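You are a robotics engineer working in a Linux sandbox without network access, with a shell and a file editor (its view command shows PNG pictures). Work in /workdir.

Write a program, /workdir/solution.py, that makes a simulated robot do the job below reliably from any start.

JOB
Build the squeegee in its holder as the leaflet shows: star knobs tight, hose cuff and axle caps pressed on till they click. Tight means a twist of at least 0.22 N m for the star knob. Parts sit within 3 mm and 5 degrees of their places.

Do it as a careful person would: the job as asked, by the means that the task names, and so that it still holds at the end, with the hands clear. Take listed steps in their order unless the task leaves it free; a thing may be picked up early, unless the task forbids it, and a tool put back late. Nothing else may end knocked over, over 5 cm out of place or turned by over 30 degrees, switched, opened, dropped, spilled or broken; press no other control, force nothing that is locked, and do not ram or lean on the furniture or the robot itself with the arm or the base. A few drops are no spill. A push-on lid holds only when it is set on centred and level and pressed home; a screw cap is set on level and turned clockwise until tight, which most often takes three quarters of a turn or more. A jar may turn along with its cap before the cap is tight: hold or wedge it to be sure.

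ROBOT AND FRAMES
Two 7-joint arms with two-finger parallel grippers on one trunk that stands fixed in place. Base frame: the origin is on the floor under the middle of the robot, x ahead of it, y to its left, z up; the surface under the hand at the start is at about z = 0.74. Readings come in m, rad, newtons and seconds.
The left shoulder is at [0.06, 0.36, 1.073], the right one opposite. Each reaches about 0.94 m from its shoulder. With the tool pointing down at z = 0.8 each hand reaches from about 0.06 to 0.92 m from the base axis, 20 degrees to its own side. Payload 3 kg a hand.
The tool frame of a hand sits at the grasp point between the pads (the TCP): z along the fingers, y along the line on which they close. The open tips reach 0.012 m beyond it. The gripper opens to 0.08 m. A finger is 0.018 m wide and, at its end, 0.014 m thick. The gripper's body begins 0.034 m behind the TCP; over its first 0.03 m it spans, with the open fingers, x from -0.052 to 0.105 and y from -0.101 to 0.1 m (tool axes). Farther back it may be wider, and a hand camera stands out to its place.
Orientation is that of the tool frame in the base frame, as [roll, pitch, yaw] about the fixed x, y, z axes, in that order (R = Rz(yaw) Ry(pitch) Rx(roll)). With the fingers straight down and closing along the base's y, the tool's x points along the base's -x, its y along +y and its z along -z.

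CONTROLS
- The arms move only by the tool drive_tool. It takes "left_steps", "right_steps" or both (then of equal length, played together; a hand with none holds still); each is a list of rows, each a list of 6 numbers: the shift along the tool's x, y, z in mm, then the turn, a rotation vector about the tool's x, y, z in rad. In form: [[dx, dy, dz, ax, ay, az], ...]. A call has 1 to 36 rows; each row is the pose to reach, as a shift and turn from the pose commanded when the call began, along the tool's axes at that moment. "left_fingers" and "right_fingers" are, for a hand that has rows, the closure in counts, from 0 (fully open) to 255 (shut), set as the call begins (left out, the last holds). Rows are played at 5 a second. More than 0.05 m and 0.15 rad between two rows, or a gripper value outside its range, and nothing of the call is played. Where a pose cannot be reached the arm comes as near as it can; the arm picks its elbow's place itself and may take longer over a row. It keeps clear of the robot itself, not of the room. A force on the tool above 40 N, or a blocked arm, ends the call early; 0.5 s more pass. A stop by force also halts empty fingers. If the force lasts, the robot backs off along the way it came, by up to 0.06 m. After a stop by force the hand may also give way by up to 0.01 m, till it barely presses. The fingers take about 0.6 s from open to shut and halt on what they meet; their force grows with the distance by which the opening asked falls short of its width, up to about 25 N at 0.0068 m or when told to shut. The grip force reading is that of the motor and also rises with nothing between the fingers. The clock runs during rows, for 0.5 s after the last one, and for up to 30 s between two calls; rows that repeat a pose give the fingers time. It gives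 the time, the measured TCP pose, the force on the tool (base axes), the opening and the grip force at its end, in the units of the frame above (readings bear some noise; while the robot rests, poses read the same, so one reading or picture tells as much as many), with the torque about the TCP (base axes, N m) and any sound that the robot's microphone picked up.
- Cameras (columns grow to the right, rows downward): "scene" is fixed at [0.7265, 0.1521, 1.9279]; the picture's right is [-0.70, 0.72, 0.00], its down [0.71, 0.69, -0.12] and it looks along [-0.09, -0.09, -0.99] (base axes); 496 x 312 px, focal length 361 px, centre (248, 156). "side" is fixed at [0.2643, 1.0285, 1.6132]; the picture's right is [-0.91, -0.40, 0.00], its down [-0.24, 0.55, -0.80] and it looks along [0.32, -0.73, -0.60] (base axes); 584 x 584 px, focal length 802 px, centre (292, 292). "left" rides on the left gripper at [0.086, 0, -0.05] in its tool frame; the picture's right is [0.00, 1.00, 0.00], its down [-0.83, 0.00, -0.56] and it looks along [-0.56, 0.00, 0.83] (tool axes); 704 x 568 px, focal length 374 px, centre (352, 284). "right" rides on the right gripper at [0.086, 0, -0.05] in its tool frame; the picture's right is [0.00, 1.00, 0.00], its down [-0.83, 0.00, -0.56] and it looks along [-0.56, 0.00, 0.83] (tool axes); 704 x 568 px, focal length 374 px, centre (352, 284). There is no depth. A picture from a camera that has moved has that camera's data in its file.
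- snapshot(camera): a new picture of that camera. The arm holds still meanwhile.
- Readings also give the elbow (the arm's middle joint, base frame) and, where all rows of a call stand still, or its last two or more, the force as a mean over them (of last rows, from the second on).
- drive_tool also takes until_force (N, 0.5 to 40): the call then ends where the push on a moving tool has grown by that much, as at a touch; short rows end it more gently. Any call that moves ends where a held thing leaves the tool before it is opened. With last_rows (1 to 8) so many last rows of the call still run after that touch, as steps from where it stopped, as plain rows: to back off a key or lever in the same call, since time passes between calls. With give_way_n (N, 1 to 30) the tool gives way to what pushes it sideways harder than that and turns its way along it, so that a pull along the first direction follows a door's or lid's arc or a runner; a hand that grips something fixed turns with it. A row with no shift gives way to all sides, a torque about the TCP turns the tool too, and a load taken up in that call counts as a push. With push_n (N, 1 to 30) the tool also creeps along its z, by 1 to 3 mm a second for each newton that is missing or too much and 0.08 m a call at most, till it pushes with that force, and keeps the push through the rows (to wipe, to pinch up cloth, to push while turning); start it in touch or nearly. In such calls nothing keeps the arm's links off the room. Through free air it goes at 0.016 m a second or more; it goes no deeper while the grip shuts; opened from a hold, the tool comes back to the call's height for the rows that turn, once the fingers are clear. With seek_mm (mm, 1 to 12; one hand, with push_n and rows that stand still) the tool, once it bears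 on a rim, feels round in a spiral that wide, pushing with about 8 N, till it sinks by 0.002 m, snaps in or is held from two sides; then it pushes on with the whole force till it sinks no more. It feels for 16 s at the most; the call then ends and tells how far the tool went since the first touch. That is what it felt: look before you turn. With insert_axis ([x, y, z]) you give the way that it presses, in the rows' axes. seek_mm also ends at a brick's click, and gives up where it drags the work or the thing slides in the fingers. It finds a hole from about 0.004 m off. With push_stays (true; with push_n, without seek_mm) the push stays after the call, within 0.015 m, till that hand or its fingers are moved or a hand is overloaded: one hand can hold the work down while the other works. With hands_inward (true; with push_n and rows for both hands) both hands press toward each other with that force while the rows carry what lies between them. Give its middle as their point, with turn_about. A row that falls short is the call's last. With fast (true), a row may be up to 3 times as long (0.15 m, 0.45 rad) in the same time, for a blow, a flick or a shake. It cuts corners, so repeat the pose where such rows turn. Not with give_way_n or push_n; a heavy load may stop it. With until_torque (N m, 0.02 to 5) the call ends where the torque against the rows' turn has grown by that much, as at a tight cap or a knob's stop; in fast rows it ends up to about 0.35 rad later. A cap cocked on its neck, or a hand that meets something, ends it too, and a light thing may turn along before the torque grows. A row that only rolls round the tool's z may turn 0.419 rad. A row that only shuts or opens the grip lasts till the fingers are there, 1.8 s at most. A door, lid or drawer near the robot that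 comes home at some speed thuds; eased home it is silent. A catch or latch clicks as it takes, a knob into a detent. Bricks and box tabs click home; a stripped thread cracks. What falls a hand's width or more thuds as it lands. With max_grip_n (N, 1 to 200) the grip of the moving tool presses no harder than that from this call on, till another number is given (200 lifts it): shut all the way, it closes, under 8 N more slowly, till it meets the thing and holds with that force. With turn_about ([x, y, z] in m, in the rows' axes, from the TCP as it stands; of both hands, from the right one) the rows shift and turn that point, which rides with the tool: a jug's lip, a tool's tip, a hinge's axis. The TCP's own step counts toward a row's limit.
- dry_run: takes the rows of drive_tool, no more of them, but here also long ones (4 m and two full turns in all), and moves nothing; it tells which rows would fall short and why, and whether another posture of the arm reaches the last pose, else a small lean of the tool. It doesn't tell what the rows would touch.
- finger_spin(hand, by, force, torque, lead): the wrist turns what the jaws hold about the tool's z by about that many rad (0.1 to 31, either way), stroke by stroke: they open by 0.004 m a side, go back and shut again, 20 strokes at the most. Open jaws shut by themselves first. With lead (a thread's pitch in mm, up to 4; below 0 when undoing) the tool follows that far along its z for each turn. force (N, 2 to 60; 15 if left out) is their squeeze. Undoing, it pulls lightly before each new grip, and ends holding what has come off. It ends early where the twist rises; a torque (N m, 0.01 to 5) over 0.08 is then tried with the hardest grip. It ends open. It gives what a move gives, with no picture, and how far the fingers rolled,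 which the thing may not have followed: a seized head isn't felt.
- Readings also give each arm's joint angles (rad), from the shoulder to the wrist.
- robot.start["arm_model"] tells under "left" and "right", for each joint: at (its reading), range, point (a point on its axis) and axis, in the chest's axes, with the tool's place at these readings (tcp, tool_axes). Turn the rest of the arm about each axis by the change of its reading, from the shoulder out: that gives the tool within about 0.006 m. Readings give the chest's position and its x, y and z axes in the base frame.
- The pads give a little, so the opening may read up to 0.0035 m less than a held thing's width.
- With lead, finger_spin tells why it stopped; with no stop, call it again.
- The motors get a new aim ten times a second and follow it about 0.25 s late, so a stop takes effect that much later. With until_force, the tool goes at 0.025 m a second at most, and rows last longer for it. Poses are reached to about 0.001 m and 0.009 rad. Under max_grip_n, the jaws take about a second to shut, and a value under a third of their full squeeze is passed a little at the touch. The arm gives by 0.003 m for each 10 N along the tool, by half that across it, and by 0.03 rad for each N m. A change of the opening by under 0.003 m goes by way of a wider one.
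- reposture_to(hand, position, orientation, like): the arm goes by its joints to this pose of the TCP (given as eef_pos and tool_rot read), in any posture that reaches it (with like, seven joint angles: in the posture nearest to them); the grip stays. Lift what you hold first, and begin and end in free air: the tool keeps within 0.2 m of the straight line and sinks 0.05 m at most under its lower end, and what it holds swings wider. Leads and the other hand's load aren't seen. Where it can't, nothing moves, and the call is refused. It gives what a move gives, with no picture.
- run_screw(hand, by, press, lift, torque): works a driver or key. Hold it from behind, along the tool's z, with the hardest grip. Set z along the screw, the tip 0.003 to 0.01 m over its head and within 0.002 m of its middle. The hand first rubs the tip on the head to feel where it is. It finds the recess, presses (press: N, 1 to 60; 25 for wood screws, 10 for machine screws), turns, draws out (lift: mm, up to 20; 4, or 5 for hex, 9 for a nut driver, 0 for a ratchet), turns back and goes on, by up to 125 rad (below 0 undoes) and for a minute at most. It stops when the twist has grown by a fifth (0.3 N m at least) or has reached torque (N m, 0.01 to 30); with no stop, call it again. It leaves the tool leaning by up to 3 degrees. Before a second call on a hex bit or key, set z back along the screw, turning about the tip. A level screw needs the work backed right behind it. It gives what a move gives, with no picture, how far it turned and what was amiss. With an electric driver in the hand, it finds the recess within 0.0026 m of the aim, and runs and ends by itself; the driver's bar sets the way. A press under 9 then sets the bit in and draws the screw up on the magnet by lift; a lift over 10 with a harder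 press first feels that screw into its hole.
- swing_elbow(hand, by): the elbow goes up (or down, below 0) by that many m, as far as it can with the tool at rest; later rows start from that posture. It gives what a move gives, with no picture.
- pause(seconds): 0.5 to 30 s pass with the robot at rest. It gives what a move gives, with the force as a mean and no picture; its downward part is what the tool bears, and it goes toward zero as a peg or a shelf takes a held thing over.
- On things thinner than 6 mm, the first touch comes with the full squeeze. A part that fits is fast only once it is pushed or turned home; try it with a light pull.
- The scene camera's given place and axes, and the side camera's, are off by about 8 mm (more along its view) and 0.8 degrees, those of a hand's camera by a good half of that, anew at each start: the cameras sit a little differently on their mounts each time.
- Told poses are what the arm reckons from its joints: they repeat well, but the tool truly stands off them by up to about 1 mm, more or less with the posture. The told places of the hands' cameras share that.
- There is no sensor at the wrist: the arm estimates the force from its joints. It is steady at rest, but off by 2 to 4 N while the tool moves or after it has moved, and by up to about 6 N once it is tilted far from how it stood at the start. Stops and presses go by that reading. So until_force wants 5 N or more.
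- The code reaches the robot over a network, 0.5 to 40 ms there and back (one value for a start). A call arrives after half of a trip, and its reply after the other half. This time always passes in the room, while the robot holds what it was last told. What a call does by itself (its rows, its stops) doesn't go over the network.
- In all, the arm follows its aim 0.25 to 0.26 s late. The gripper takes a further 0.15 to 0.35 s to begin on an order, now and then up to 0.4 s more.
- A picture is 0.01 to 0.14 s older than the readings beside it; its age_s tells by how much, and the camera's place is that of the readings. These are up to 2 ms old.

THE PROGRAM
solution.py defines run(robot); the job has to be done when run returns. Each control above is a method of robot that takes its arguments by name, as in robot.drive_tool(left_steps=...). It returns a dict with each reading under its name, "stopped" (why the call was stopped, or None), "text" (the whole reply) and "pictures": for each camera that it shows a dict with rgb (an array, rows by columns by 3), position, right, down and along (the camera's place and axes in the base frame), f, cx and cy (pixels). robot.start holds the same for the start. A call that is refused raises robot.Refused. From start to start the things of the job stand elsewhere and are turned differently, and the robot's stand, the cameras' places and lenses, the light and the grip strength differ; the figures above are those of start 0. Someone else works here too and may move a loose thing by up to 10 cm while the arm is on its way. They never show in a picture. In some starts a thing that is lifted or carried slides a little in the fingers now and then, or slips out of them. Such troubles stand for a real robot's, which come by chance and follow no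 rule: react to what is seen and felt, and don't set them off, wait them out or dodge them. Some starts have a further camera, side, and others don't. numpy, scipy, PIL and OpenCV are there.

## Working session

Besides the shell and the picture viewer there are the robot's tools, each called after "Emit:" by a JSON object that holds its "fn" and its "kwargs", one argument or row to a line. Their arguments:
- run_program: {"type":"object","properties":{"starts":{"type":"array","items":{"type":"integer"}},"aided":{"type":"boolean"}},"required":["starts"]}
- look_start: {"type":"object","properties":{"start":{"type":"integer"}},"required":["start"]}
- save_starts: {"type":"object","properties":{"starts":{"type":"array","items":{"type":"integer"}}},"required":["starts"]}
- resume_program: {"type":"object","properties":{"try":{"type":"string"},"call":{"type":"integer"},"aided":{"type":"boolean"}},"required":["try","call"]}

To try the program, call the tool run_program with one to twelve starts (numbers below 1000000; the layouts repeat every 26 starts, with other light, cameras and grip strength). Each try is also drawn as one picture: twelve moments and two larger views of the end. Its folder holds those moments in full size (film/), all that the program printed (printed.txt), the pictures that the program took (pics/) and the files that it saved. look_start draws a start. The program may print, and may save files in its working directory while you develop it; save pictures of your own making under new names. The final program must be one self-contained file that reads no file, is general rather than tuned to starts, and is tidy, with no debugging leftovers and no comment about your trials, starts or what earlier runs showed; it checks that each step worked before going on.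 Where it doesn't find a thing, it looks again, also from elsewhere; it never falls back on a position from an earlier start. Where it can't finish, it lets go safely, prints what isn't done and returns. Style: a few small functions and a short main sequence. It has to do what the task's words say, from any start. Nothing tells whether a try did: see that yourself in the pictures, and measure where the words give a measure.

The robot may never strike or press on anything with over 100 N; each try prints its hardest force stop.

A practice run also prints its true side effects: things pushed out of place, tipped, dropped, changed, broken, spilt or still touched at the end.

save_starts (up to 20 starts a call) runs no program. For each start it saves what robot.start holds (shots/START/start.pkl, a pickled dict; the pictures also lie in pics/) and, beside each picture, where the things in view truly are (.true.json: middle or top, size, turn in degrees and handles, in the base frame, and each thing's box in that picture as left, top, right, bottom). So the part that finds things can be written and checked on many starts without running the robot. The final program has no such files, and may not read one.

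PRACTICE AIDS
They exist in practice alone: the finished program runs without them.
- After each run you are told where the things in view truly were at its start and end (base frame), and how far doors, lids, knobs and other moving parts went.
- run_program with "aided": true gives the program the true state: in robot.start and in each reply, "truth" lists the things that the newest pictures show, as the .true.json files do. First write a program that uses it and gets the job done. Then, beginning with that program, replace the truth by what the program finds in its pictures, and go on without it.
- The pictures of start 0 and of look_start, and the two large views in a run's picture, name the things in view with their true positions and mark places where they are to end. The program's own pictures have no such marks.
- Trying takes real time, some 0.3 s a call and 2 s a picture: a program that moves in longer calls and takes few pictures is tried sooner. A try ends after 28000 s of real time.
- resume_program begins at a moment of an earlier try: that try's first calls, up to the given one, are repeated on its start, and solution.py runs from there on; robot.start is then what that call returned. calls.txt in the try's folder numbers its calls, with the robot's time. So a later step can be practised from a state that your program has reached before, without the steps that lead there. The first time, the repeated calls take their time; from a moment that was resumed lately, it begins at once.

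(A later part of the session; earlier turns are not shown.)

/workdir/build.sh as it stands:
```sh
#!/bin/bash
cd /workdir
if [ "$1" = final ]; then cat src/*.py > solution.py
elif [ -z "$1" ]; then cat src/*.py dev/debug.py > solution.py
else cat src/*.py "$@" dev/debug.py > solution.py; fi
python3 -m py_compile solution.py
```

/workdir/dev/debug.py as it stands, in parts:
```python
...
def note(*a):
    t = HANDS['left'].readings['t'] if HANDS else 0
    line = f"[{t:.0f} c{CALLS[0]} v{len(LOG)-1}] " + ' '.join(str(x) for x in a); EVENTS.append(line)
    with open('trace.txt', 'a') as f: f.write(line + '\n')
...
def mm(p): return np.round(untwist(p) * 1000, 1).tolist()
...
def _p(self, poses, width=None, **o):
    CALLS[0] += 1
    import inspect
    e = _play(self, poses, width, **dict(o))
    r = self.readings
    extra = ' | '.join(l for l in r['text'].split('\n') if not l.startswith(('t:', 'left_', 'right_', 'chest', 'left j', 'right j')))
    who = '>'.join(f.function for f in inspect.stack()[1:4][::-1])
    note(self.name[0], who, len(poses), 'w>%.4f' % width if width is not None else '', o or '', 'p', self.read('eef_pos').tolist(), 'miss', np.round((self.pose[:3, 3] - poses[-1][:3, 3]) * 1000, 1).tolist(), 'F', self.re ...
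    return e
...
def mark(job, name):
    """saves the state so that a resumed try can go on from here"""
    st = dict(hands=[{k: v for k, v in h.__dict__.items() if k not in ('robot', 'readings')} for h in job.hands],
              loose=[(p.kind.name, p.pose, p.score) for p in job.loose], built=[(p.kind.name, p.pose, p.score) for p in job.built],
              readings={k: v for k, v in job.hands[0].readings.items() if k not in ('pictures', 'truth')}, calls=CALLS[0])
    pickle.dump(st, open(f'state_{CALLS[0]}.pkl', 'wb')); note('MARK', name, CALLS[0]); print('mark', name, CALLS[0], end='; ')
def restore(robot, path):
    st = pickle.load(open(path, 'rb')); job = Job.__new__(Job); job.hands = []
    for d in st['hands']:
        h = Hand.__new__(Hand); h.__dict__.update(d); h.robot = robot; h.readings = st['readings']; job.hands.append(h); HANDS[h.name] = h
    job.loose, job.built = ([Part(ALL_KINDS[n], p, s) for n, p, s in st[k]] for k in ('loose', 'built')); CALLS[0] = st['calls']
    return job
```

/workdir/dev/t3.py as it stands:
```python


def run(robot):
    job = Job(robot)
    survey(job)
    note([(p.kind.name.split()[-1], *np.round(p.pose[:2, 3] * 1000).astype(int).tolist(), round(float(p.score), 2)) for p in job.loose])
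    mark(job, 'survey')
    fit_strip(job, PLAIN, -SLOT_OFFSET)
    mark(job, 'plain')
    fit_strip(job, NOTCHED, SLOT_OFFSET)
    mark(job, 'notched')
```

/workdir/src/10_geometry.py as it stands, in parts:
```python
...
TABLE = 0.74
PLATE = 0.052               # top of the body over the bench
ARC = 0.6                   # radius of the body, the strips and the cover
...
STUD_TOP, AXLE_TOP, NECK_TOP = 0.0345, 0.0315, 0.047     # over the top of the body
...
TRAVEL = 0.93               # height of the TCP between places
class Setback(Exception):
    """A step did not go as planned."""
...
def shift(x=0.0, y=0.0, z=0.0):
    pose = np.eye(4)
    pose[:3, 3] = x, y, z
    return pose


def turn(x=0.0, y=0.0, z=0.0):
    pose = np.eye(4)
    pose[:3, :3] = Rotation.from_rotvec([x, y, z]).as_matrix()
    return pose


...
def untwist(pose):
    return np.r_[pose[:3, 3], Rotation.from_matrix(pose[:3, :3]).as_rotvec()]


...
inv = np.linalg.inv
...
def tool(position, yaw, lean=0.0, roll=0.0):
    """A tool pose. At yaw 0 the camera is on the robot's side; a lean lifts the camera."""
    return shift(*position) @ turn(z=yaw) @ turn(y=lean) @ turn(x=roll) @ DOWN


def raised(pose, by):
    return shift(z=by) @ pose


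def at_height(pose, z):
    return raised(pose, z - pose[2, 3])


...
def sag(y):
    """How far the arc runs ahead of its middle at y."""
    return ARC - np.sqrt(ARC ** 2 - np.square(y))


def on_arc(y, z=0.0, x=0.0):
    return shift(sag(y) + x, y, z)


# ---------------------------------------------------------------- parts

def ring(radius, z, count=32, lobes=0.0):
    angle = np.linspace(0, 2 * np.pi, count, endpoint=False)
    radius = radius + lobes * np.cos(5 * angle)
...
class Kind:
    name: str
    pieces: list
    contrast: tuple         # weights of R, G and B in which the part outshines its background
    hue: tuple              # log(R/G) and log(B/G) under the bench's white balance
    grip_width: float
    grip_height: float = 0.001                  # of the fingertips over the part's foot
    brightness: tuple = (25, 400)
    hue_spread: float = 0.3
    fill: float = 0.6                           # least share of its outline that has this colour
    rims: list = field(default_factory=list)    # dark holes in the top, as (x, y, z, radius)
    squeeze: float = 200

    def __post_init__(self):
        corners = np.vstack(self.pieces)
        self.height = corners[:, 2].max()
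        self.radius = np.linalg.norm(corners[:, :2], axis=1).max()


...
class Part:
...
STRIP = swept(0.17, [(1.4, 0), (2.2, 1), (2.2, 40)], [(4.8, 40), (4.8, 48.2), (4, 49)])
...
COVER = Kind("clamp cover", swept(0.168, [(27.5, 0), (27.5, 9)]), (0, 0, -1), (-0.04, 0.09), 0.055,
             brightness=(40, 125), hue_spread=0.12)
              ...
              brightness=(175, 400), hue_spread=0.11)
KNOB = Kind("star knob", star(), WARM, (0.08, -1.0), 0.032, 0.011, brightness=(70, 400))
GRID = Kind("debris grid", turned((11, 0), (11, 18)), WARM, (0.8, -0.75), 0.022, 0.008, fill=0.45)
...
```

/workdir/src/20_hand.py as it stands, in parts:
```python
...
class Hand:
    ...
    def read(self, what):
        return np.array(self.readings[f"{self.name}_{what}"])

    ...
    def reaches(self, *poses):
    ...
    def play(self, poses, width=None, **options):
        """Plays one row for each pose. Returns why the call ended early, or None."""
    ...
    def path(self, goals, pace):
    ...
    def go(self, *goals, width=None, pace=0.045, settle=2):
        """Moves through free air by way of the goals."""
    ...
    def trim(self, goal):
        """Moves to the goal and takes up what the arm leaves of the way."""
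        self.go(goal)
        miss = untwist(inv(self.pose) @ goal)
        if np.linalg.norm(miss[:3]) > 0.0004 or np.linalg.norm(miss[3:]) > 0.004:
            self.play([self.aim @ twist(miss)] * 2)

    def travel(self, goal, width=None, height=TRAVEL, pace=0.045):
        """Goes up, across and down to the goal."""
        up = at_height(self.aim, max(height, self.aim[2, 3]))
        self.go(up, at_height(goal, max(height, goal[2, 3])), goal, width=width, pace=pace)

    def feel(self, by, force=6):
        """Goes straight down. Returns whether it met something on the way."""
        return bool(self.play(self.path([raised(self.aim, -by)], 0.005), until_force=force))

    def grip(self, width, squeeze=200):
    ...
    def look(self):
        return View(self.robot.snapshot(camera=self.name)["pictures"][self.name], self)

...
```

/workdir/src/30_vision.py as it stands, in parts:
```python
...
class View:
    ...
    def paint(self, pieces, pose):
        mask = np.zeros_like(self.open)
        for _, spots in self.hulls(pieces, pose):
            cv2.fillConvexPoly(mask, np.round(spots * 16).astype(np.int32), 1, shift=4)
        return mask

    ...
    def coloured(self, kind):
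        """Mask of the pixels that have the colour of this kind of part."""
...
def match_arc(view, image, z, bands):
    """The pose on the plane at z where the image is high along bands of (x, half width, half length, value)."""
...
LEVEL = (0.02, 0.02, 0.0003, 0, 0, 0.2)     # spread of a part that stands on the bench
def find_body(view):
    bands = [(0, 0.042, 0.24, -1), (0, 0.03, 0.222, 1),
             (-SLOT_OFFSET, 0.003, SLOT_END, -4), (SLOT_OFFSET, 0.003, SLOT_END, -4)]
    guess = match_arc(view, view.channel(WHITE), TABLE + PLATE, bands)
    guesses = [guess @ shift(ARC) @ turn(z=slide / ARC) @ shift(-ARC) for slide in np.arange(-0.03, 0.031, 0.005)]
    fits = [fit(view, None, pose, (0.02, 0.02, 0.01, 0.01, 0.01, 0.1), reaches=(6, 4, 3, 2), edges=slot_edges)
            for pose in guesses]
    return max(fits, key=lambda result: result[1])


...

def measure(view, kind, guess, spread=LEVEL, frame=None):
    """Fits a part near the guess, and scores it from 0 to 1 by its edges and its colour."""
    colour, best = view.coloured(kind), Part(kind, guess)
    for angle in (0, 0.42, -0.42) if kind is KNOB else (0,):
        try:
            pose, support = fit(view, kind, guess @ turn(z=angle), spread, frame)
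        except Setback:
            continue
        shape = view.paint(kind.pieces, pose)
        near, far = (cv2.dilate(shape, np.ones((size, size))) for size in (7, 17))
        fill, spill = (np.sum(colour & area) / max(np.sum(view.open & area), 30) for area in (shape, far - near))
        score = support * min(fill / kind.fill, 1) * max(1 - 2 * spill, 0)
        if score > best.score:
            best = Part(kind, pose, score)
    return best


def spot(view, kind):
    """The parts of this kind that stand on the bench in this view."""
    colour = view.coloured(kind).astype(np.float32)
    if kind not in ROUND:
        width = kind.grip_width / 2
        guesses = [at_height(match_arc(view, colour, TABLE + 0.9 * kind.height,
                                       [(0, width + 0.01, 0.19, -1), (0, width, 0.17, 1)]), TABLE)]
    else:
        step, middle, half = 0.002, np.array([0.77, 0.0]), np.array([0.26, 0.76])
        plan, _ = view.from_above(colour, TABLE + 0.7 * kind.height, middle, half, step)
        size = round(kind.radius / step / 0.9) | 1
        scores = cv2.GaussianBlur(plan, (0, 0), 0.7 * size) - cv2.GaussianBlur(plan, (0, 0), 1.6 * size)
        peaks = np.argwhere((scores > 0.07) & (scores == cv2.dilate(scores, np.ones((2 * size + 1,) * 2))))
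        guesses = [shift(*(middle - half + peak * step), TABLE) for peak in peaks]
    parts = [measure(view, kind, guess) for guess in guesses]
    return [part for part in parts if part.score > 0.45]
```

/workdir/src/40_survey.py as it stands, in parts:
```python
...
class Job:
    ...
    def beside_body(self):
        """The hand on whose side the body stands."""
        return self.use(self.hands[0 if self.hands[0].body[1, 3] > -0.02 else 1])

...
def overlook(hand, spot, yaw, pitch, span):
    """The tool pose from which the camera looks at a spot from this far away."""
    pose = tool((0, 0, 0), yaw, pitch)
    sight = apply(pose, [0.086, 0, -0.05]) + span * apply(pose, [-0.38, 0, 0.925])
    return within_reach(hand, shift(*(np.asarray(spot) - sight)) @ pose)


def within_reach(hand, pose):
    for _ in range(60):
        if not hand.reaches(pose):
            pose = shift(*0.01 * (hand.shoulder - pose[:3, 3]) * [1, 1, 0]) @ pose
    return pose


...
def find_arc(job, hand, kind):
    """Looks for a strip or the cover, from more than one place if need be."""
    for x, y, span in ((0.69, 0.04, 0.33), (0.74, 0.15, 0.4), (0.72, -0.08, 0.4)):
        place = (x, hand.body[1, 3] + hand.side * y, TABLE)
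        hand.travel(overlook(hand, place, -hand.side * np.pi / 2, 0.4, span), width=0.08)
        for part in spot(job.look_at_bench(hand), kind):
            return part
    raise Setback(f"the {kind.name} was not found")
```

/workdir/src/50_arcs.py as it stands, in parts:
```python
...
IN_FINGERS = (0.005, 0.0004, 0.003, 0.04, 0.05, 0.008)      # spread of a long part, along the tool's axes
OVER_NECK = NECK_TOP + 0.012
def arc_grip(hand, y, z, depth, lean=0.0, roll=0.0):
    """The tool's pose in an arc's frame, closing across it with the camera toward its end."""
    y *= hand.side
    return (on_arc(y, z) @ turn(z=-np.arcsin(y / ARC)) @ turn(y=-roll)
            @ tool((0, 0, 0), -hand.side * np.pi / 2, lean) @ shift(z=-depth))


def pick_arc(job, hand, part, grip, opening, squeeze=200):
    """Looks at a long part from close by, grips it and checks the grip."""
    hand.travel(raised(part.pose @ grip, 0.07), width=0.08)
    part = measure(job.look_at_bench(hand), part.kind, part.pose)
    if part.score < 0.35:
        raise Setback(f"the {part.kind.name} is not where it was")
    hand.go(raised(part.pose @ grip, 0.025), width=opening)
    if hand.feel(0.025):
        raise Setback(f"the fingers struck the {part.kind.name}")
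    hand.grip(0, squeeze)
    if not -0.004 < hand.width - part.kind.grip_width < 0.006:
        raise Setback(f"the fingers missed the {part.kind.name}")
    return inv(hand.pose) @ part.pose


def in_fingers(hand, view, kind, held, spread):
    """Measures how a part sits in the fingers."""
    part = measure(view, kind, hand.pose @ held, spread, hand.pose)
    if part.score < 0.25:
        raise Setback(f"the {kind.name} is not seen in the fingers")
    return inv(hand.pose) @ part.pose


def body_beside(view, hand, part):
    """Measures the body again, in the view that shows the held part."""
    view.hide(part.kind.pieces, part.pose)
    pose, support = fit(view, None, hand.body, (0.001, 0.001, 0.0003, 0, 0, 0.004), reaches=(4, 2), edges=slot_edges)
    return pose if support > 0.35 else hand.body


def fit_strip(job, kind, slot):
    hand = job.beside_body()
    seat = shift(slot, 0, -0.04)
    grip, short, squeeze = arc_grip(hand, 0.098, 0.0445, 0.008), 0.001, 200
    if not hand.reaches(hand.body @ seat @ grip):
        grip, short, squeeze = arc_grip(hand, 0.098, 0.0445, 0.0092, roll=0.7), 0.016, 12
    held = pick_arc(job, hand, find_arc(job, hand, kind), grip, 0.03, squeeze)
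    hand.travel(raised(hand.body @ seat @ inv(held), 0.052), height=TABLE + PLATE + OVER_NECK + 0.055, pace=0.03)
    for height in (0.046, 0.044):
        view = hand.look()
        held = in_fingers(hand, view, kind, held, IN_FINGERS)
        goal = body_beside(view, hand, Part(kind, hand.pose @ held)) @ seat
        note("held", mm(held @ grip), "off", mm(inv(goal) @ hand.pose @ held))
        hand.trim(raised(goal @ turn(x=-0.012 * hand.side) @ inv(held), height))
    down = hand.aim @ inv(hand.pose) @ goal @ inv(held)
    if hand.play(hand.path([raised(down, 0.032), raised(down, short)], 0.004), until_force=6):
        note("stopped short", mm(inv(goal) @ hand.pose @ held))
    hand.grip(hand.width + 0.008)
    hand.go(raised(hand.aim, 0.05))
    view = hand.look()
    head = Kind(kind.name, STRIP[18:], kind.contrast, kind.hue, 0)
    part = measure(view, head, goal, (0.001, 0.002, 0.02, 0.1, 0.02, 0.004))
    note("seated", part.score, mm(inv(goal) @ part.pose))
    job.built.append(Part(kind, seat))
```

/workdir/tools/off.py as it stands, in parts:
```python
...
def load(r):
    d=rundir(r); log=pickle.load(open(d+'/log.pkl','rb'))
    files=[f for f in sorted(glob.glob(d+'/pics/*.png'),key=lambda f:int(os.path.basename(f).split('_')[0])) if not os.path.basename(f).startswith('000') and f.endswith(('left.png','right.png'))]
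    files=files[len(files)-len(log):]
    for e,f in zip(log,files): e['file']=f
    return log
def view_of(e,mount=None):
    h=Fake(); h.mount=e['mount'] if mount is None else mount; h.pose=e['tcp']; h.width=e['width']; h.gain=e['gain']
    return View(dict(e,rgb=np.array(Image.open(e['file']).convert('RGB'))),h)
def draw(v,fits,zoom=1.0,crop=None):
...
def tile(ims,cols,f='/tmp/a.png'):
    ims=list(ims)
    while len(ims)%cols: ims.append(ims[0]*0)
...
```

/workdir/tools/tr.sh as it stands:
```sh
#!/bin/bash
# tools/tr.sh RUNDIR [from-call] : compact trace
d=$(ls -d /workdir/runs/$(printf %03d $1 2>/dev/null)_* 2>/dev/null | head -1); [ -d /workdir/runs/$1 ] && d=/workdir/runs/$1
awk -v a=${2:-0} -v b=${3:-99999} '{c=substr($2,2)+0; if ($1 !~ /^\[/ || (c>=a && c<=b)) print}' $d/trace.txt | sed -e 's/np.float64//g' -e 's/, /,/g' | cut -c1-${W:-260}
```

```bash
cd /workdir && python3 - <<'E'
s=open('src/30_vision.py').read()
s=s.replace('''    guesses = [guess @ shift(ARC) @ turn(z=slide / ARC) @ shift(-ARC) for slide in np.arange(-0.03, 0.031, 0.005)]
''','''    guesses = [slid(guess, by) for by in np.arange(-0.03, 0.031, 0.005)]
''')
s=s.replace('''def measure(view, kind, guess, spread=LEVEL, frame=None):
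    """Fits a part near the guess, and scores it from 0 to 1 by its edges and its colour."""
    colour, best = view.coloured(kind), Part(kind, guess)
''','''def match_ends(view, kind, pose):
    """Slides a long part along its arc to where it best covers its colour."""
    votes = 2.0 * view.coloured(kind) - view.open
    return max((slid(pose, by) for by in sorted(np.arange(-0.04, 0.041, 0.002), key=abs)),
               key=lambda trial: np.sum(votes * view.paint(kind.pieces, trial)))


def measure(view, kind, guess, spread=LEVEL, frame=None):
    """Fits a part near the guess, and scores it from 0 to 1 by its edges and its colour."""
    colour, best = view.coloured(kind), Part(kind, guess)
''')
s=s.replace('''        guesses = [at_height(match_arc(view, colour, TABLE + 0.9 * kind.height,
                                       [(0, width + 0.01, 0.19, -1), (0, width, 0.17, 1)]), TABLE)]
''','''        guess = match_arc(view, colour, TABLE + 0.9 * kind.height, [(0, width + 0.01, 0.19, -1), (0, width, 0.17, 1)])
        guesses = [match_ends(view, kind, measure(view, kind, at_height(guess, TABLE)).pose)]
''')
open('src/30_vision.py','w').write(s)
s=open('src/10_geometry.py').read()
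s=s.replace('''    return shift(sag(y) + x, y, z)
''','''    return shift(sag(y) + x, y, z)


def slid(pose, by):
    """The pose of an arc that has slid along itself."""
    return pose @ shift(ARC) @ turn(z=by / ARC) @ shift(-ARC)
''')
s=s.replace("grip_height: float = 0.001 ","grip_height: float = 0.0005").replace("0.032, 0.011, brightness","0.032, 0.0085, brightness")
open('src/10_geometry.py','w').write(s)
s=open('src/40_survey.py').read()
s=s.replace("for x, y, span in ((0.69, 0.04, 0.33), (0.74, 0.15, 0.4), (0.72, -0.08, 0.4)):","for x, y, span in ((0.69, 0.0, 0.34), (0.74, 0.12, 0.4), (0.66, -0.1, 0.4)):")
s=s.replace("hand.travel(overlook(hand, place, -hand.side * np.pi / 2, 0.4, span), width=0.08)","hand.travel(overlook(hand, place, -hand.side * np.pi, 0.4, span), width=0.08)")
open('src/40_survey.py','w').write(s)
s=open('src/20_hand.py').read()
s=s.replace('''    def feel(self, by, force=6):
        """Goes straight down. Returns whether it met something on the way."""
        return bool(self.play(self.path([raised(self.aim, -by)], 0.005), until_force=force))
''','''    def feel(self, *goals, force=6, pace=0.004):
        """Moves gently by way of the goals. Returns whether it met something."""
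        poses = self.path(goals, pace)
        return bool(self.play(poses[:35] + poses[-1:], until_force=force))

    def seek(self, force=10):
        """Presses down and feels round for the way in."""
        self.play([self.aim] * 2, push_n=force, seek_mm=4, insert_axis=(-self.aim[2, :3]).tolist())
        self.aim = self.pose
''')
open('src/20_hand.py','w').write(s)
s=open('src/50_arcs.py').read()
s=s.replace('''    if hand.feel(0.025):''','''    if hand.feel(part.pose @ grip):''')
i=s.index('def fit_strip')
s=s[:i]+'''def fit_strip(job, kind, slot):
    hand = job.beside_body()
    seat = shift(slot, 0, -0.04)
    grip, short, squeeze = arc_grip(hand, 0.098, 0.0445, 0.008), 0.001, 200
    if not hand.reaches(hand.body @ seat @ grip):
        grip, short, squeeze = arc_grip(hand, 0.098, 0.0445, 0.0092, roll=0.7), 0.016, 12
    held = pick_arc(job, hand, find_arc(job, hand, kind), grip, 0.03, squeeze)
    nose_down = turn(x=-0.03 * hand.side)
    hand.travel(raised(hand.body @ seat @ nose_down @ inv(held), 0.052), height=TABLE + PLATE + OVER_NECK + 0.055, pace=0.03)
    view = hand.look()
    held = in_fingers(hand, view, kind, held, IN_FINGERS)
    goal = body_beside(view, hand, Part(kind, hand.pose @ held)) @ seat
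    note("held", mm(held @ grip), "off", mm(inv(goal) @ hand.pose @ held))
    hand.trim(raised(goal @ nose_down @ inv(held), 0.048))
    if hand.feel(raised(hand.aim, -0.018), raised(goal @ inv(held), 0.02), raised(goal @ inv(held), short), pace=0.003):
        note("stopped short", mm(inv(goal) @ hand.pose @ held))
    hand.grip(hand.width + 0.008)
    hand.go(raised(hand.aim, 0.05))
    view = hand.look()
    head = Kind(kind.name, STRIP[18:], kind.contrast, kind.hue, 0)
    part = measure(view, head, goal, (0.001, 0.002, 0.02, 0.1, 0.02, 0.004))
    note("seated", part.score, mm(inv(goal) @ part.pose))
    job.built.append(Part(kind, seat))


def draw_cover(hand, cover):
    """Draws the cover clear of the body with one finger in its middle hole."""
    pose = tool(cover.pose[:3, 3] + [0, 0, 0.0045], 0, -0.2, hand.side * 0.12) @ shift(0, hand.side * 0.0468, -0.012)
    hand.travel(raised(pose, 0.02), width=0.08)
    if not hand.feel(pose):
        hand.feel(shift(hand.body[0, 3] - 0.155 - cover.pose[0, 3]) @ pose, force=15, pace=0.005)
    hand.go(raised(hand.aim, 0.03), settle=0)


def fit_cover(job):
    hand = job.beside_body()
    cover = find_arc(job, hand, COVER)
    if cover.pose[0, 3] > hand.body[0, 3] - 0.138:
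        draw_cover(hand, cover)
        cover = find_arc(job, hand, COVER)
    seat = shift(z=0.009)
    grip = arc_grip(hand, 0.04, 0.0125, 0.003, lean=-0.3)
    tilt = next(t for t in np.arange(0, 0.6, 0.02) if hand.reaches(hand.body @ shift(z=0.03 if t else 0.009) @ turn(y=-t) @ grip))
    held = pick_arc(job, hand, cover, grip, 0.075)
    goal = hand.body @ seat @ turn(y=-tilt)
    hand.travel(raised(goal @ inv(held), OVER_NECK - 0.009), height=TRAVEL - 0.03, pace=0.03)
    held = in_fingers(hand, hand.look(), COVER, held, IN_FINGERS)
    note("held", mm(held @ grip), "tilt", tilt)
    mark(job, "cover hover")
    hand.trim(raised(goal @ inv(held), NECK_TOP - 0.004))
    if hand.feel(goal @ inv(held), pace=0.002):
        note("stopped short", mm(inv(goal) @ hand.pose @ held))
    hand.look()
    hand.grip(0.07)
    hand.go(raised(hand.aim, 0.05))
    hand.look()
    job.built.append(Part(COVER, seat))
'''
open('src/50_arcs.py','w').write(s)
s=open('dev/debug.py').read()
s=s.replace("""'miss', np.round((self.pose[:3, 3] - poses[-1][:3, 3]) * 1000, 1).tolist(),""","""'miss', np.round(np.r_[self.pose[:3, 3] - poses[-1][:3, 3], untwist(self.pose @ inv(poses[-1]))[3:]] * 1000, 1).tolist(),""")
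s=s.replace("""who = '>'.join(f.function for f in inspect.stack()[1:4][::-1])""","""who = '>'.join(f.function for f in inspect.stack()[1:3][::-1])
    o = {k: v for k, v in o.items() if k != 'insert_axis'}""")
open('dev/debug.py','w').write(s)
E
cat >> dev/t3.py <<'E'
    fit_cover(job)
    mark(job, 'cover')
E
./build.sh dev/t3.py
```

```text
(no output)
```

Emit:
{"fn": "run_program", "kwargs": {
  "starts": [0,13]
}}

```text
start 0: the program ran to its end; ended at 162 s after 76 calls; force stops 0; side effects: wj sq cover is still touched; picture: runs/010_start0/film.png
truly, at the start (base frame, m): notched rubber strip middle [0.657, -0.05, 0.764], turned -90.0 degrees; plain rubber strip middle [0.597, -0.077, 0.764], turned -86.0 degrees; clamp cover middle [0.72, -0.05, 0.744], turned -90.0 degrees; thick washer middle [0.884, 0.318, 0.744], turned 49.0 degrees; thick washer middle [0.691, 0.377, 0.744], turned 38.0 degrees; thick washer middle [0.739, -0.286, 0.744], turned 111.0 degrees; thick washer middle [0.674, -0.349, 0.744], turned 84.0 degrees; flanged bush middle [0.67, 0.206, 0.75], turned 164.0 degrees; bumper wheel middle [0.689, 0.285, 0.748], turned 15.0 degrees; flanged bush middle [0.69, -0.4, 0.75], turned 142.0 degrees; bumper wheel middle [0.717, -0.593, 0.748], turned -27.0 degrees; neck seal middle [0.623, 0.431, 0.744], turned 15.0 degrees; debris grid middle [0.785, -0.259, 0.749], turned 41.0 degrees; star knob middle [0.721, 0.207, 0.753], turned -178.0 degrees; star knob middle [0.889, 0.221, 0.753], turned 33.0 degrees; star knob middle [0.765, -0.351, 0.753], turned -51.0 degrees
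truly, at the end (base frame, m): notched rubber strip middle [0.839, -0.05, 0.777], turned -90.0 degrees; plain rubber strip middle [0.795, -0.05, 0.777], turned -90.0 degrees; clamp cover middle [0.817, -0.048, 0.844], turned -90.0 degrees; thick washer middle [0.884, 0.318, 0.744], turned 49.0 degrees; thick washer middle [0.691, 0.377, 0.744], turned 38.0 degrees; thick washer middle [0.739, -0.286, 0.744], turned 111.0 degrees; thick washer middle [0.674, -0.349, 0.744], turned 84.0 degrees; flanged bush middle [0.67, 0.206, 0.75], turned 164.0 degrees; bumper wheel middle [0.689, 0.285, 0.748], turned 15.0 degrees; flanged bush middle [0.69, -0.4, 0.75], turned 142.0 degrees; bumper wheel middle [0.717, -0.593, 0.748], turned -27.0 degrees; neck seal middle [0.623, 0.431, 0.744], turned 15.0 degrees; star knob middle [0.721, 0.207, 0.753], turned -178.0 degrees; star knob middle [0.889, 0.221, 0.753], turned 33.0 degrees; star knob middle [0.765, -0.351, 0.753], turned -51.0 degrees; star knob middle [0.662, -0.473, 0.753], turned -12.0 degrees
mark survey 29; mark plain 44; mark notched 59; Traceback (most recent call last):
  File "solution.py", line 895, in run
    try: _run(robot)
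         ~~~~^^^^^^^
  File "solution.py", line 844, in run
    fit_cover(job)
    ~~~~~~~~~^^^^^
  File "solution.py", line 822, in fit_cover
    held = in_fingers(hand, hand.look(), COVER, held, IN_FINGERS)
  File "solution.py", line 765, in in_fingers
    raise Setback(f"the {kind.name} is not seen in the fingers")
<run_path>.Setback: the clamp cover is not seen in the fingers

real s 143 cpu 14

start 13: the program ran to its end; ended at 160 s after 76 calls; force stops 0; side effects: wj sq cover is still touched; picture: runs/010_start13/film.png
truly, at the start (base frame, m): notched rubber strip middle [0.707, 0.0, 0.764], turned -90.0 degrees; plain rubber strip middle [0.662, 0.0, 0.764], turned -90.0 degrees; clamp cover middle [0.788, 0.011, 0.744], turned -94.0 degrees; thick washer middle [0.847, 0.213, 0.744], turned 169.0 degrees; thick washer middle [0.727, 0.393, 0.744], turned -31.0 degrees; thick washer middle [0.866, -0.272, 0.744], turned -151.0 degrees; thick washer middle [0.827, -0.414, 0.744], turned 71.0 degrees; flanged bush middle [0.827, 0.449, 0.75], turned -114.0 degrees; bumper wheel middle [0.735, 0.265, 0.748], turned 138.0 degrees; flanged bush middle [0.696, -0.413, 0.75], turned -80.0 degrees; bumper wheel middle [0.779, -0.312, 0.748], turned -148.0 degrees; neck seal middle [0.834, 0.361, 0.744], turned 57.0 degrees; debris grid middle [0.648, -0.255, 0.749], turned 101.0 degrees; star knob middle [0.729, 0.45, 0.753], turned -43.0 degrees; star knob middle [0.653, 0.216, 0.753], turned -104.0 degrees; star knob middle [0.766, -0.204, 0.753], turned 102.0 degrees
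truly, at the end (base frame, m): notched rubber strip middle [0.889, 0.001, 0.777], turned -90.0 degrees; plain rubber strip middle [0.845, 0.001, 0.777], turned -90.0 degrees; clamp cover middle [0.867, -0.004, 0.851], turned -88.0 degrees; thick washer middle [0.847, 0.213, 0.744], turned 169.0 degrees; thick washer middle [0.727, 0.393, 0.744], turned -31.0 degrees; thick washer middle [0.866, -0.272, 0.744], turned -151.0 degrees; thick washer middle [0.827, -0.414, 0.744], turned 71.0 degrees; flanged bush middle [0.827, 0.449, 0.75], turned -114.0 degrees; bumper wheel middle [0.735, 0.265, 0.748], turned 138.0 degrees; flanged bush middle [0.696, -0.413, 0.75], turned -80.0 degrees; bumper wheel middle [0.779, -0.312, 0.748], turned -148.0 degrees; neck seal middle [0.834, 0.361, 0.744], turned 57.0 degrees; debris grid middle [0.648, -0.255, 0.749], turned 101.0 degrees; star knob middle [0.729, 0.45, 0.753], turned -43.0 degrees; star knob middle [0.653, 0.216, 0.753], turned -104.0 degrees; star knob middle [0.766, -0.204, 0.753], turned 102.0 degrees
mark survey 29; mark plain 44; mark notched 59; Traceback (most recent call last):
  File "solution.py", line 895, in run
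    try: _run(robot)
         ~~~~^^^^^^^
  File "solution.py", line 844, in run
    fit_cover(job)
    ~~~~~~~~~^^^^^
  File "solution.py", line 822, in fit_cover
    held = in_fingers(hand, hand.look(), COVER, held, IN_FINGERS)
  File "solution.py", line 765, in in_fingers
    raise Setback(f"the {kind.name} is not seen in the fingers")
<run_path>.Setback: the clamp cover is not seen in the fingers

real s 141 cpu 14
```

```bash
cd /workdir; W=240 tools/tr.sh 010_start0 59 | head -30; W=240 tools/tr.sh 010_start13 59 | head -30; grep -h -E "seated|held|short" runs/010*/trace.txt; python3 - <<'E'
import sys; sys.path.insert(0,'/workdir/tools')
from off import *
ims=[]
for r in ('runs/010_start0','runs/010_start13'):
    log=load(r)
    for e in log[-3:]:
        ims.append(draw(view_of(e),[(n,p) for n,_,p,s in e['fits'][-1:]],.75))
tile(ims,3)
E
```

```text
[122 c59 v19]   fit notched rubber strip sup 0.79 at [0.8261,-0.0502,0.7506] moved [-0.1,0.7,-0.9,1.5,9.8,2.4]
[122 c59 v19] seated 0.7861553249213382 [-0.1,0.7,-0.9,1.5,9.8,2.4]
[122 c59 v19] MARK notched 59
[126 c60 v19] r travel>go 18 w>0.0800  p [0.6269,-0.0514,1.0] miss [0.1,-0.5,-0.4,-0.4,1.0,1.8] F [1.6,0.1,0.5] T [-0.09,0.14,-0.1] w 0.0799 0.1 
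[126 c61 v20]   fit clamp cover sup 0.81 at [0.7071,-0.0518,0.7401] moved [-0.9,0.2,0.1,0.0,0.0,3.6]
[126 c61 v20]   fit clamp cover sup 0.76 at [0.7071,-0.0519,0.7402] moved [0.0,-0.1,0.1,0.0,0.0,2.0]
[132 c62 v20] r travel>go 23 w>0.0800  p [0.6942,-0.0908,0.9383] miss [-0.2,0.6,-0.2,-3.5,-1.0,-1.8] F [0.0,0.4,0.9] T [-0.13,-0.07,0.02] w 0.0799 0.1 
[134 c63 v20] r travel>go 9   p [0.7034,-0.097,0.782] miss [-0.2,-0.1,0.1,-3.5,1.0,-2.3] F [-0.2,1.6,0.7] T [-0.23,-0.12,0.09] w 0.0799 0.0 
[136 c64 v20] r draw_cover>feel 7  {'until_force': 6} p [0.7041,-0.0973,0.7618] miss [0.5,-0.4,-0.1,-3.5,1.0,-2.3] F [-0.5,0.4,1.9] T [-0.1,-0.02,0.08] w 0.0799 0.0 
[139 c65 v20] r draw_cover>feel 13  {'until_force': 15} p [0.6457,-0.0967,0.7618] miss [-0.1,0.2,-0.1,-0.6,1.0,-4.7] F [2.1,-0.3,4.1] T [0.29,-0.08,0.01] w 0.0799 0.0 
[140 c66 v20] r draw_cover>go 1   p [0.6456,-0.0971,0.7914] miss [-0.2,-0.2,-0.5,-3.5,1.0,-2.3] F [-0.5,0.2,1.0] T [-0.1,-0.03,0.01] w 0.0799 0.0 
[146 c67 v20] r travel>go 26 w>0.0800  p [0.629,-0.0566,0.9915] miss [-0.1,-0.2,-0.5,-3.8,-0.9,0.7] F [0.6,-0.1,0.3] T [-0.11,0.19,-0.01] w 0.0799 0.0 
[148 c68 v20] r travel>go 6   p [0.6271,-0.0512,1.0001] miss [0.3,-0.3,-0.3,3.3,2.0,1.4] F [1.2,-0.4,1.0] T [-0.08,0.3,0.03] w 0.0799 0.0 
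[148 c69 v21]   fit clamp cover sup 0.90 at [0.6525,-0.0528,0.7402] moved [0.5,-0.7,0.2,0.0,0.0,5.6]
[148 c69 v21]   fit clamp cover sup 0.87 at [0.6525,-0.0527,0.7404] moved [0.0,0.1,0.2,0.0,0.0,0.0]
[153 c70 v21] r travel>go 21 w>0.0800  p [0.6514,-0.0939,0.8248] miss [-0.3,-0.3,-1.0,1.0,-3.4,-0.6] F [-0.4,1.1,2.3] T [-0.12,-0.14,0.13] w 0.0799 0.0 
[153 c71 v22]   fit clamp cover sup 0.81 at [0.6523,-0.0552,0.7413] moved [-0.1,-2.5,0.9,0.0,0.0,6.4]
[154 c72 v22] r pick_arc>go 3 w>0.0750  p [0.6514,-0.0962,0.7823] miss [-0.3,-0.1,0.7,-7.0,1.4,0.5] F [-1.1,1.7,1.4] T [-0.34,0.0,0.18] w 0.0748 0.0 
[156 c73 v22] r pick_arc>feel 8  {'until_force': 6} p [0.6519,-0.0962,0.7568] miss [0.2,-0.1,0.2,-7.0,1.4,0.5] F [-0.5,1.5,1.5] T [-0.23,-0.17,0.2] w 0.0748 0.2 
[158 c74 v22] r pick_arc>grip 1 w>0.0000 {'max_grip_n': 200} p [0.6518,-0.0964,0.7569] miss [0.1,-0.3,0.3,-7.0,1.4,-0.5] F [-1.4,0.9,1.6] T [-0.15,-0.08,0.27] w 0.0558 25.1 
[162 c75 v22] r travel>go 15   p [0.8064,-0.0911,0.8663] miss [0.6,1.0,0.2,-5.3,3.5,4.8] F [-1.7,3.9,-3.1] T [-0.21,-0.27,0.25] w 0.0558 25.1 
[162 c76 v23]   fit clamp cover sup 0.16 at [0.8054,-0.0506,0.8499] moved [0.9,-0.5,-0.5,15.6,-26.8,-9.0]
[162 c76 v23] Traceback (most recent call last):
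  File "solution.py",line 895,in run
    try: _run(robot)
         ~~~~^^^^^^^
  File "solution.py",line 844,in run
    fit_cover(job)
    ~~~~~~~~~^^^^^
  File "solution.py",line 822,in fit_cover
[120 c59 v19]   fit notched rubber strip sup 0.71 at [0.8774,-0.0004,0.7491] moved [0.1,-0.6,-2.2,-12.4,-13.0,-4.6]
[120 c59 v19] seated 0.7109031457887023 [0.1,-0.6,-2.2,-12.4,-13.0,-4.6]
[120 c59 v19] MARK notched 59
[124 c60 v19] l travel>go 18 w>0.0800  p [0.6272,-0.001,1.0003] miss [0.4,-1.1,-0.1,-0.4,4.0,-0.2] F [0.2,-0.2,1.9] T [0.21,0.2,-0.15] w 0.08 0.1 
[124 c61 v20]   fit clamp cover sup 0.71 at [0.7754,0.0119,0.7402] moved [-0.4,-2.1,0.2,0.0,0.0,10.2]
[124 c61 v20]   fit clamp cover sup 0.73 at [0.7754,0.012,0.7404] moved [-0.0,0.0,0.2,0.0,0.0,-0.3]
[129 c62 v20] l travel>go 23 w>0.0800  p [0.7546,0.05,0.9393] miss [0.1,-0.0,0.9,4.3,0.4,6.8] F [-1.2,0.2,0.7] T [-0.06,0.0,-0.06] w 0.08 0.1 
[132 c63 v20] l travel>go 9   p [0.772,0.0575,0.7825] miss [0.1,0.5,0.5,2.5,-1.0,2.1] F [-1.4,1.8,0.7] T [-0.01,-0.09,-0.13] w 0.08 0.0 
[134 c64 v20] l draw_cover>feel 7  {'until_force': 6} p [0.7722,0.0577,0.7629] miss [0.3,0.7,0.9,0.6,-1.0,1.7] F [1.3,-0.1,2.5] T [0.07,0.23,0.05] w 0.08 0.0 
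[138 c65 v20] l draw_cover>feel 17  {'until_force': 15} p [0.6969,0.0575,0.763] miss [0.1,0.5,1.0,-1.4,-2.0,5.3] F [2.0,0.4,3.1] T [-0.07,0.22,-0.01] w 0.08 0.1 
[138 c66 v20] l draw_cover>go 1   p [0.6973,0.0576,0.7929] miss [0.5,0.6,0.9,1.6,-1.0,1.9] F [-0.8,0.0,1.3] T [-0.1,0.07,-0.09] w 0.08 0.0 
[144 c67 v20] l travel>go 26 w>0.0800  p [0.6355,0.0068,0.9917] miss [0.3,-0.1,-0.3,6.3,-2.1,-4.0] F [0.0,0.3,2.2] T [0.07,0.25,-0.11] w 0.08 0.1 
[146 c68 v20] l travel>go 6   p [0.6272,-0.0003,1.0005] miss [0.4,-0.4,0.1,3.3,-2.0,1.4] F [-0.4,0.6,1.4] T [0.0,0.01,-0.1] w 0.08 0.0 
[146 c69 v21]   fit clamp cover sup 0.71 at [0.7049,0.0126,0.7401] moved [0.9,2.6,0.1,0.0,0.0,-10.2]
[146 c69 v21]   fit clamp cover sup 0.67 at [0.7047,0.0126,0.7402] moved [-0.1,-0.0,0.1,0.0,0.0,2.5]
[151 c70 v21] l travel>go 21 w>0.0800  p [0.7071,0.0539,0.8265] miss [0.7,0.4,0.9,5.1,1.2,3.2] F [0.4,1.8,0.2] T [-0.16,0.18,0.02] w 0.08 0.1 
[151 c71 v22]   fit clamp cover sup 0.80 at [0.7057,0.0177,0.7411] moved [1.0,5.1,0.8,0.0,0.0,-8.0]
[152 c72 v22] l pick_arc>go 4 w>0.0750  p [0.7074,0.0582,0.7809] miss [-0.4,-0.4,-0.5,-3.4,-5.1,3.4] F [0.5,2.0,2.2] T [0.01,0.06,0.04] w 0.075 0.2 
[155 c73 v22] l pick_arc>feel 8  {'until_force': 6} p [0.7076,0.0588,0.7559] miss [-0.2,0.2,-0.5,-3.4,-5.1,3.4] F [0.5,2.5,0.5] T [-0.32,0.05,0.0] w 0.075 0.1 
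[156 c74 v22] l pick_arc>grip 1 w>0.0000 {'max_grip_n': 200} p [0.7074,0.0586,0.756] miss [-0.4,0.0,-0.4,-3.3,-3.2,2.8] F [0.7,2.3,0.4] T [-0.56,0.03,-0.02] w 0.0556 35.6 
[160 c75 v22] l travel>go 14   p [0.8519,0.0415,0.8649] miss [-0.7,0.5,-0.1,1.2,-3.8,-3.6] F [0.7,2.0,-1.9] T [0.03,0.24,-0.16] w 0.0556 35.8 
[160 c76 v23]   fit clamp cover sup 0.11 at [0.854,0.0042,0.8511] moved [-0.2,3.6,1.1,-1.6,25.4,5.1]
[160 c76 v23] Traceback (most recent call last):
  File "solution.py",line 895,in run
    try: _run(robot)
         ~~~~^^^^^^^
  File "solution.py",line 844,in run
    fit_cover(job)
    ~~~~~~~~~^^^^^
  File "solution.py",line 822,in fit_cover
[88 c39 v14] held [-0.0, 0.4, 0.4, 1.1, -3.2, 6.0] off [0.6, -0.5, 51.9, 31.4, 1.6, -1.7]
[96 c44 v15] seated 0.6872727272727273 [-0.6, 0.7, -1.5, 7.8, 6.3, -0.0]
[114 c53 v18] held [-0.4, -0.4, -0.8, 12.5, -1.1, 0.0] off [0.5, 0.2, 52.1, 24.2, -12.3, 1.9]
[122 c59 v19] seated 0.7861553249213382 [-0.1, 0.7, -0.9, 1.5, 9.8, 2.4]
    held = in_fingers(hand, hand.look(), COVER, held, IN_FINGERS)
[86 c38 v14] held [0.2, -0.1, 0.6, -8.7, -1.4, -6.7] off [0.4, -0.7, 52.8, -37.9, -6.1, 2.1]
[94 c44 v15] seated 0.7135416666666666 [-0.1, -0.4, -1.4, -12.0, -3.7, -4.2]
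[112 c53 v18] held [-0.1, 0.2, 0.3, 5.1, 8.5, -2.8] off [0.9, 0.8, 51.6, -23.1, 3.5, 8.3]
[117 c56 v18] l fit_strip>feel 13  {'until_force': 6} p [0.8784, 0.0994, 0.827] miss [-0.6, 0.1, 8.1, -26.8, 5.2, -4.8] F [0.7, 1.5, 2.0] T [-0.07, 0.24, -0.34] w 0.0 26.4 stopped in row 10 (left hand): the held thing left the tool; the commanded pose is now the measured one
[117 c56 v18] stopped short [-1.3, -1.3, 26.8, -26.8, 5.3, -4.8]
[120 c59 v19] seated 0.7109031457887023 [0.1, -0.6, -2.2, -12.4, -13.0, -4.6]
    held = in_fingers(hand, hand.look(), COVER, held, IN_FINGERS)
```

View /tmp/a.png

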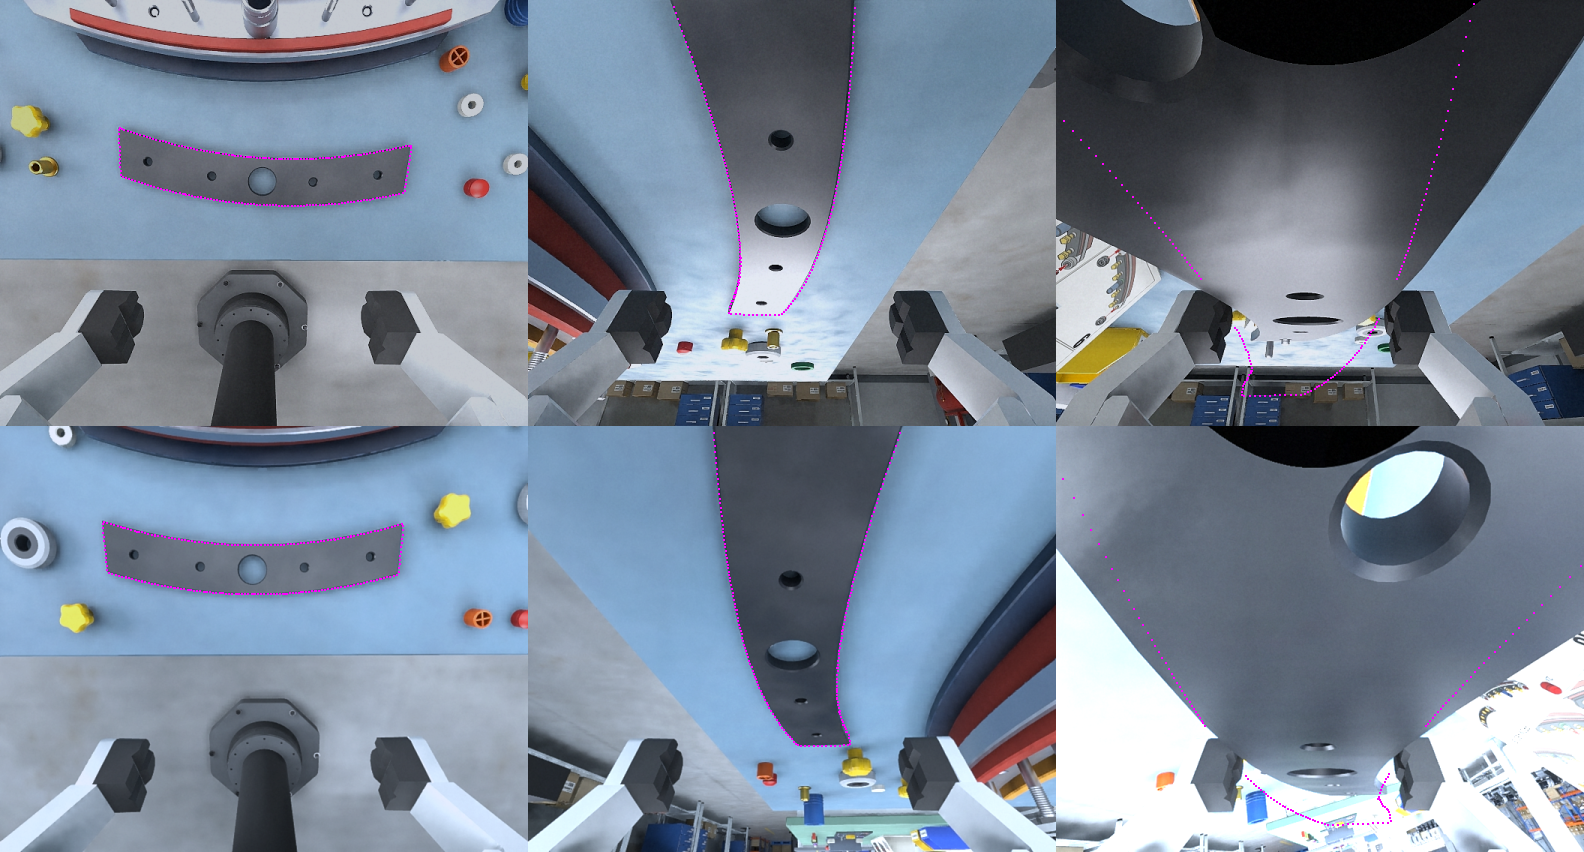

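```bash
cd /workdir
python3 - <<'E'
s=open('src/50_arcs.py').read()
s=s.replace('''    hand.travel(raised(part.pose @ grip, 0.07), width=0.08)
''','''    hand.travel(within_reach(hand, part.pose @ arc_grip(hand, 0.098, part.kind.height + 0.07, 0)), width=0.08)
''')
s=s.replace('''    hand.go(raised(part.pose @ grip, 0.025), width=opening)
''','''    hand.go(raised(part.pose @ grip, 0.07), raised(part.pose @ grip, 0.025), width=opening)
''')
i=s.index('    seat = shift(z=0.009)')
s=s[:i]+'''    seat = shift(z=0.009)
    grips = [arc_grip(hand, 0, 0.0005 + 0.009 * (np.cos(lean) - np.sin(lean)), 0.003, lean) for lean in (0, -0.12, -0.24, -0.35)]
    tilt, grip = next((tilt, grip) for tilt in np.arange(0, 0.6, 0.02) for grip in grips
                      if hand.reaches(hand.body @ shift(z=0.009 if tilt < 0.07 else 0.034) @ turn(y=-tilt) @ grip))
    held = pick_arc(job, hand, cover, grip, 0.075)
    goal = hand.body @ seat @ turn(y=-tilt)
    hand.travel(raised(goal @ inv(held), OVER_NECK - 0.009), height=TRAVEL - 0.03, pace=0.03)
    mark(job, "cover hover")
    held = in_fingers(hand, hand.look(), COVER, held, (0.0005, 0.0004, 0.001, 0.03, 0.1, 0.008))
    note("held", mm(held @ grip), "tilt", tilt)
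    hand.trim(raised(goal @ inv(held), NECK_TOP - 0.003))
    if hand.feel(raised(goal @ inv(held), 0 if tilt < 0.07 else 0.025), pace=0.002):
        note("stopped short", mm(inv(goal) @ hand.pose @ held))
    hand.look()
    hand.grip(0.07)
    hand.go(raised(hand.aim, 0.05))
    hand.look()
    job.built.append(Part(COVER, seat))
'''
s=s.replace("    if part.score < 0.25:\n        raise Setback(f\"the {kind.name} is not seen","    if part.score < 0.1:\n        raise Setback(f\"the {kind.name} is not seen")
open('src/50_arcs.py','w').write(s)
E
cat > dev/r.py <<'E'


def run(robot):
    job = restore(robot, "/workdir/runs/@RUN@/state_@CALL@.pkl")
    @CODE@
E
cat > res.sh <<'E'
#!/bin/bash
# res.sh RUNDIR CALL 'code' : builds a solution that goes on from a mark
cd /workdir
python3 - "$1" "$2" "$3" <<'P'
import sys,pickle,base64
run,call,code=sys.argv[1:]
open('/tmp/r.py','w').write('\n\ndef run(robot):\n    job = restore(robot, "%s")\n'%base64.b64encode(open(f'runs/{run}/state_{call}.pkl','rb').read()).decode()+''.join('    '+l+'\n' for l in code.split('\n')))
P
./build.sh /tmp/r.py
E
chmod +x res.sh; rm dev/r.py; sed -i "s|st = pickle.load(open(path, 'rb')); job|import base64; st = pickle.loads(base64.b64decode(path)); job|" dev/debug.py
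./res.sh 010_start13 59 'fit_cover(job); mark(job,"cover")'; sed -n 55,62p runs/010_start13/calls.txt | cut -c1-150
```

```text
55 114.5 s drive_tool
56 117.0 s drive_tool
57 118.1 s drive_tool
58 119.5 s drive_tool
59 119.5 s snapshot
60 123.7 s drive_tool
61 123.7 s snapshot
62 129.3 s drive_tool
```

Emit:
{"fn": "resume_program", "kwargs": {
  "try": "010_start13",
  "call": 59
}}

```text
start 13: the program ran to its end; ended at 167 s after 24 calls; force stops 0; side effects: none; picture: runs/011_start13/film.png
truly, at the start (base frame, m): notched rubber strip middle [0.707, 0.0, 0.764], turned -90.0 degrees; plain rubber strip middle [0.662, 0.0, 0.764], turned -90.0 degrees; clamp cover middle [0.788, 0.011, 0.744], turned -94.0 degrees; thick washer middle [0.847, 0.213, 0.744], turned 169.0 degrees; thick washer middle [0.727, 0.393, 0.744], turned -31.0 degrees; thick washer middle [0.866, -0.272, 0.744], turned -151.0 degrees; thick washer middle [0.827, -0.414, 0.744], turned 71.0 degrees; flanged bush middle [0.827, 0.449, 0.75], turned -114.0 degrees; bumper wheel middle [0.735, 0.265, 0.748], turned 138.0 degrees; flanged bush middle [0.696, -0.413, 0.75], turned -80.0 degrees; bumper wheel middle [0.779, -0.312, 0.748], turned -148.0 degrees; neck seal middle [0.834, 0.361, 0.744], turned 57.0 degrees; debris grid middle [0.648, -0.255, 0.749], turned 101.0 degrees; star knob middle [0.729, 0.45, 0.753], turned -43.0 degrees; star knob middle [0.653, 0.216, 0.753], turned -104.0 degrees; star knob middle [0.766, -0.204, 0.753], turned 102.0 degrees
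truly, at the end (base frame, m): notched rubber strip middle [0.889, 0.001, 0.777], turned -90.0 degrees; plain rubber strip middle [0.845, 0.001, 0.777], turned -90.0 degrees; clamp cover middle [0.867, -0.001, 0.805], turned -90.0 degrees; thick washer middle [0.847, 0.213, 0.744], turned 169.0 degrees; thick washer middle [0.727, 0.393, 0.744], turned -31.0 degrees; thick washer middle [0.866, -0.272, 0.744], turned -151.0 degrees; thick washer middle [0.827, -0.414, 0.744], turned 71.0 degrees; flanged bush middle [0.827, 0.449, 0.75], turned -114.0 degrees; bumper wheel middle [0.735, 0.265, 0.748], turned 138.0 degrees; flanged bush middle [0.696, -0.413, 0.75], turned -80.0 degrees; bumper wheel middle [0.779, -0.312, 0.748], turned -148.0 degrees; neck seal middle [0.834, 0.361, 0.744], turned 57.0 degrees; debris grid middle [0.648, -0.255, 0.749], turned 101.0 degrees; star knob middle [0.729, 0.45, 0.753], turned -43.0 degrees; star knob middle [0.653, 0.216, 0.753], turned -104.0 degrees; star knob middle [0.766, -0.204, 0.753], turned 102.0 degrees
mark cover hover 75; mark cover 83; real s 72 cpu 2
```

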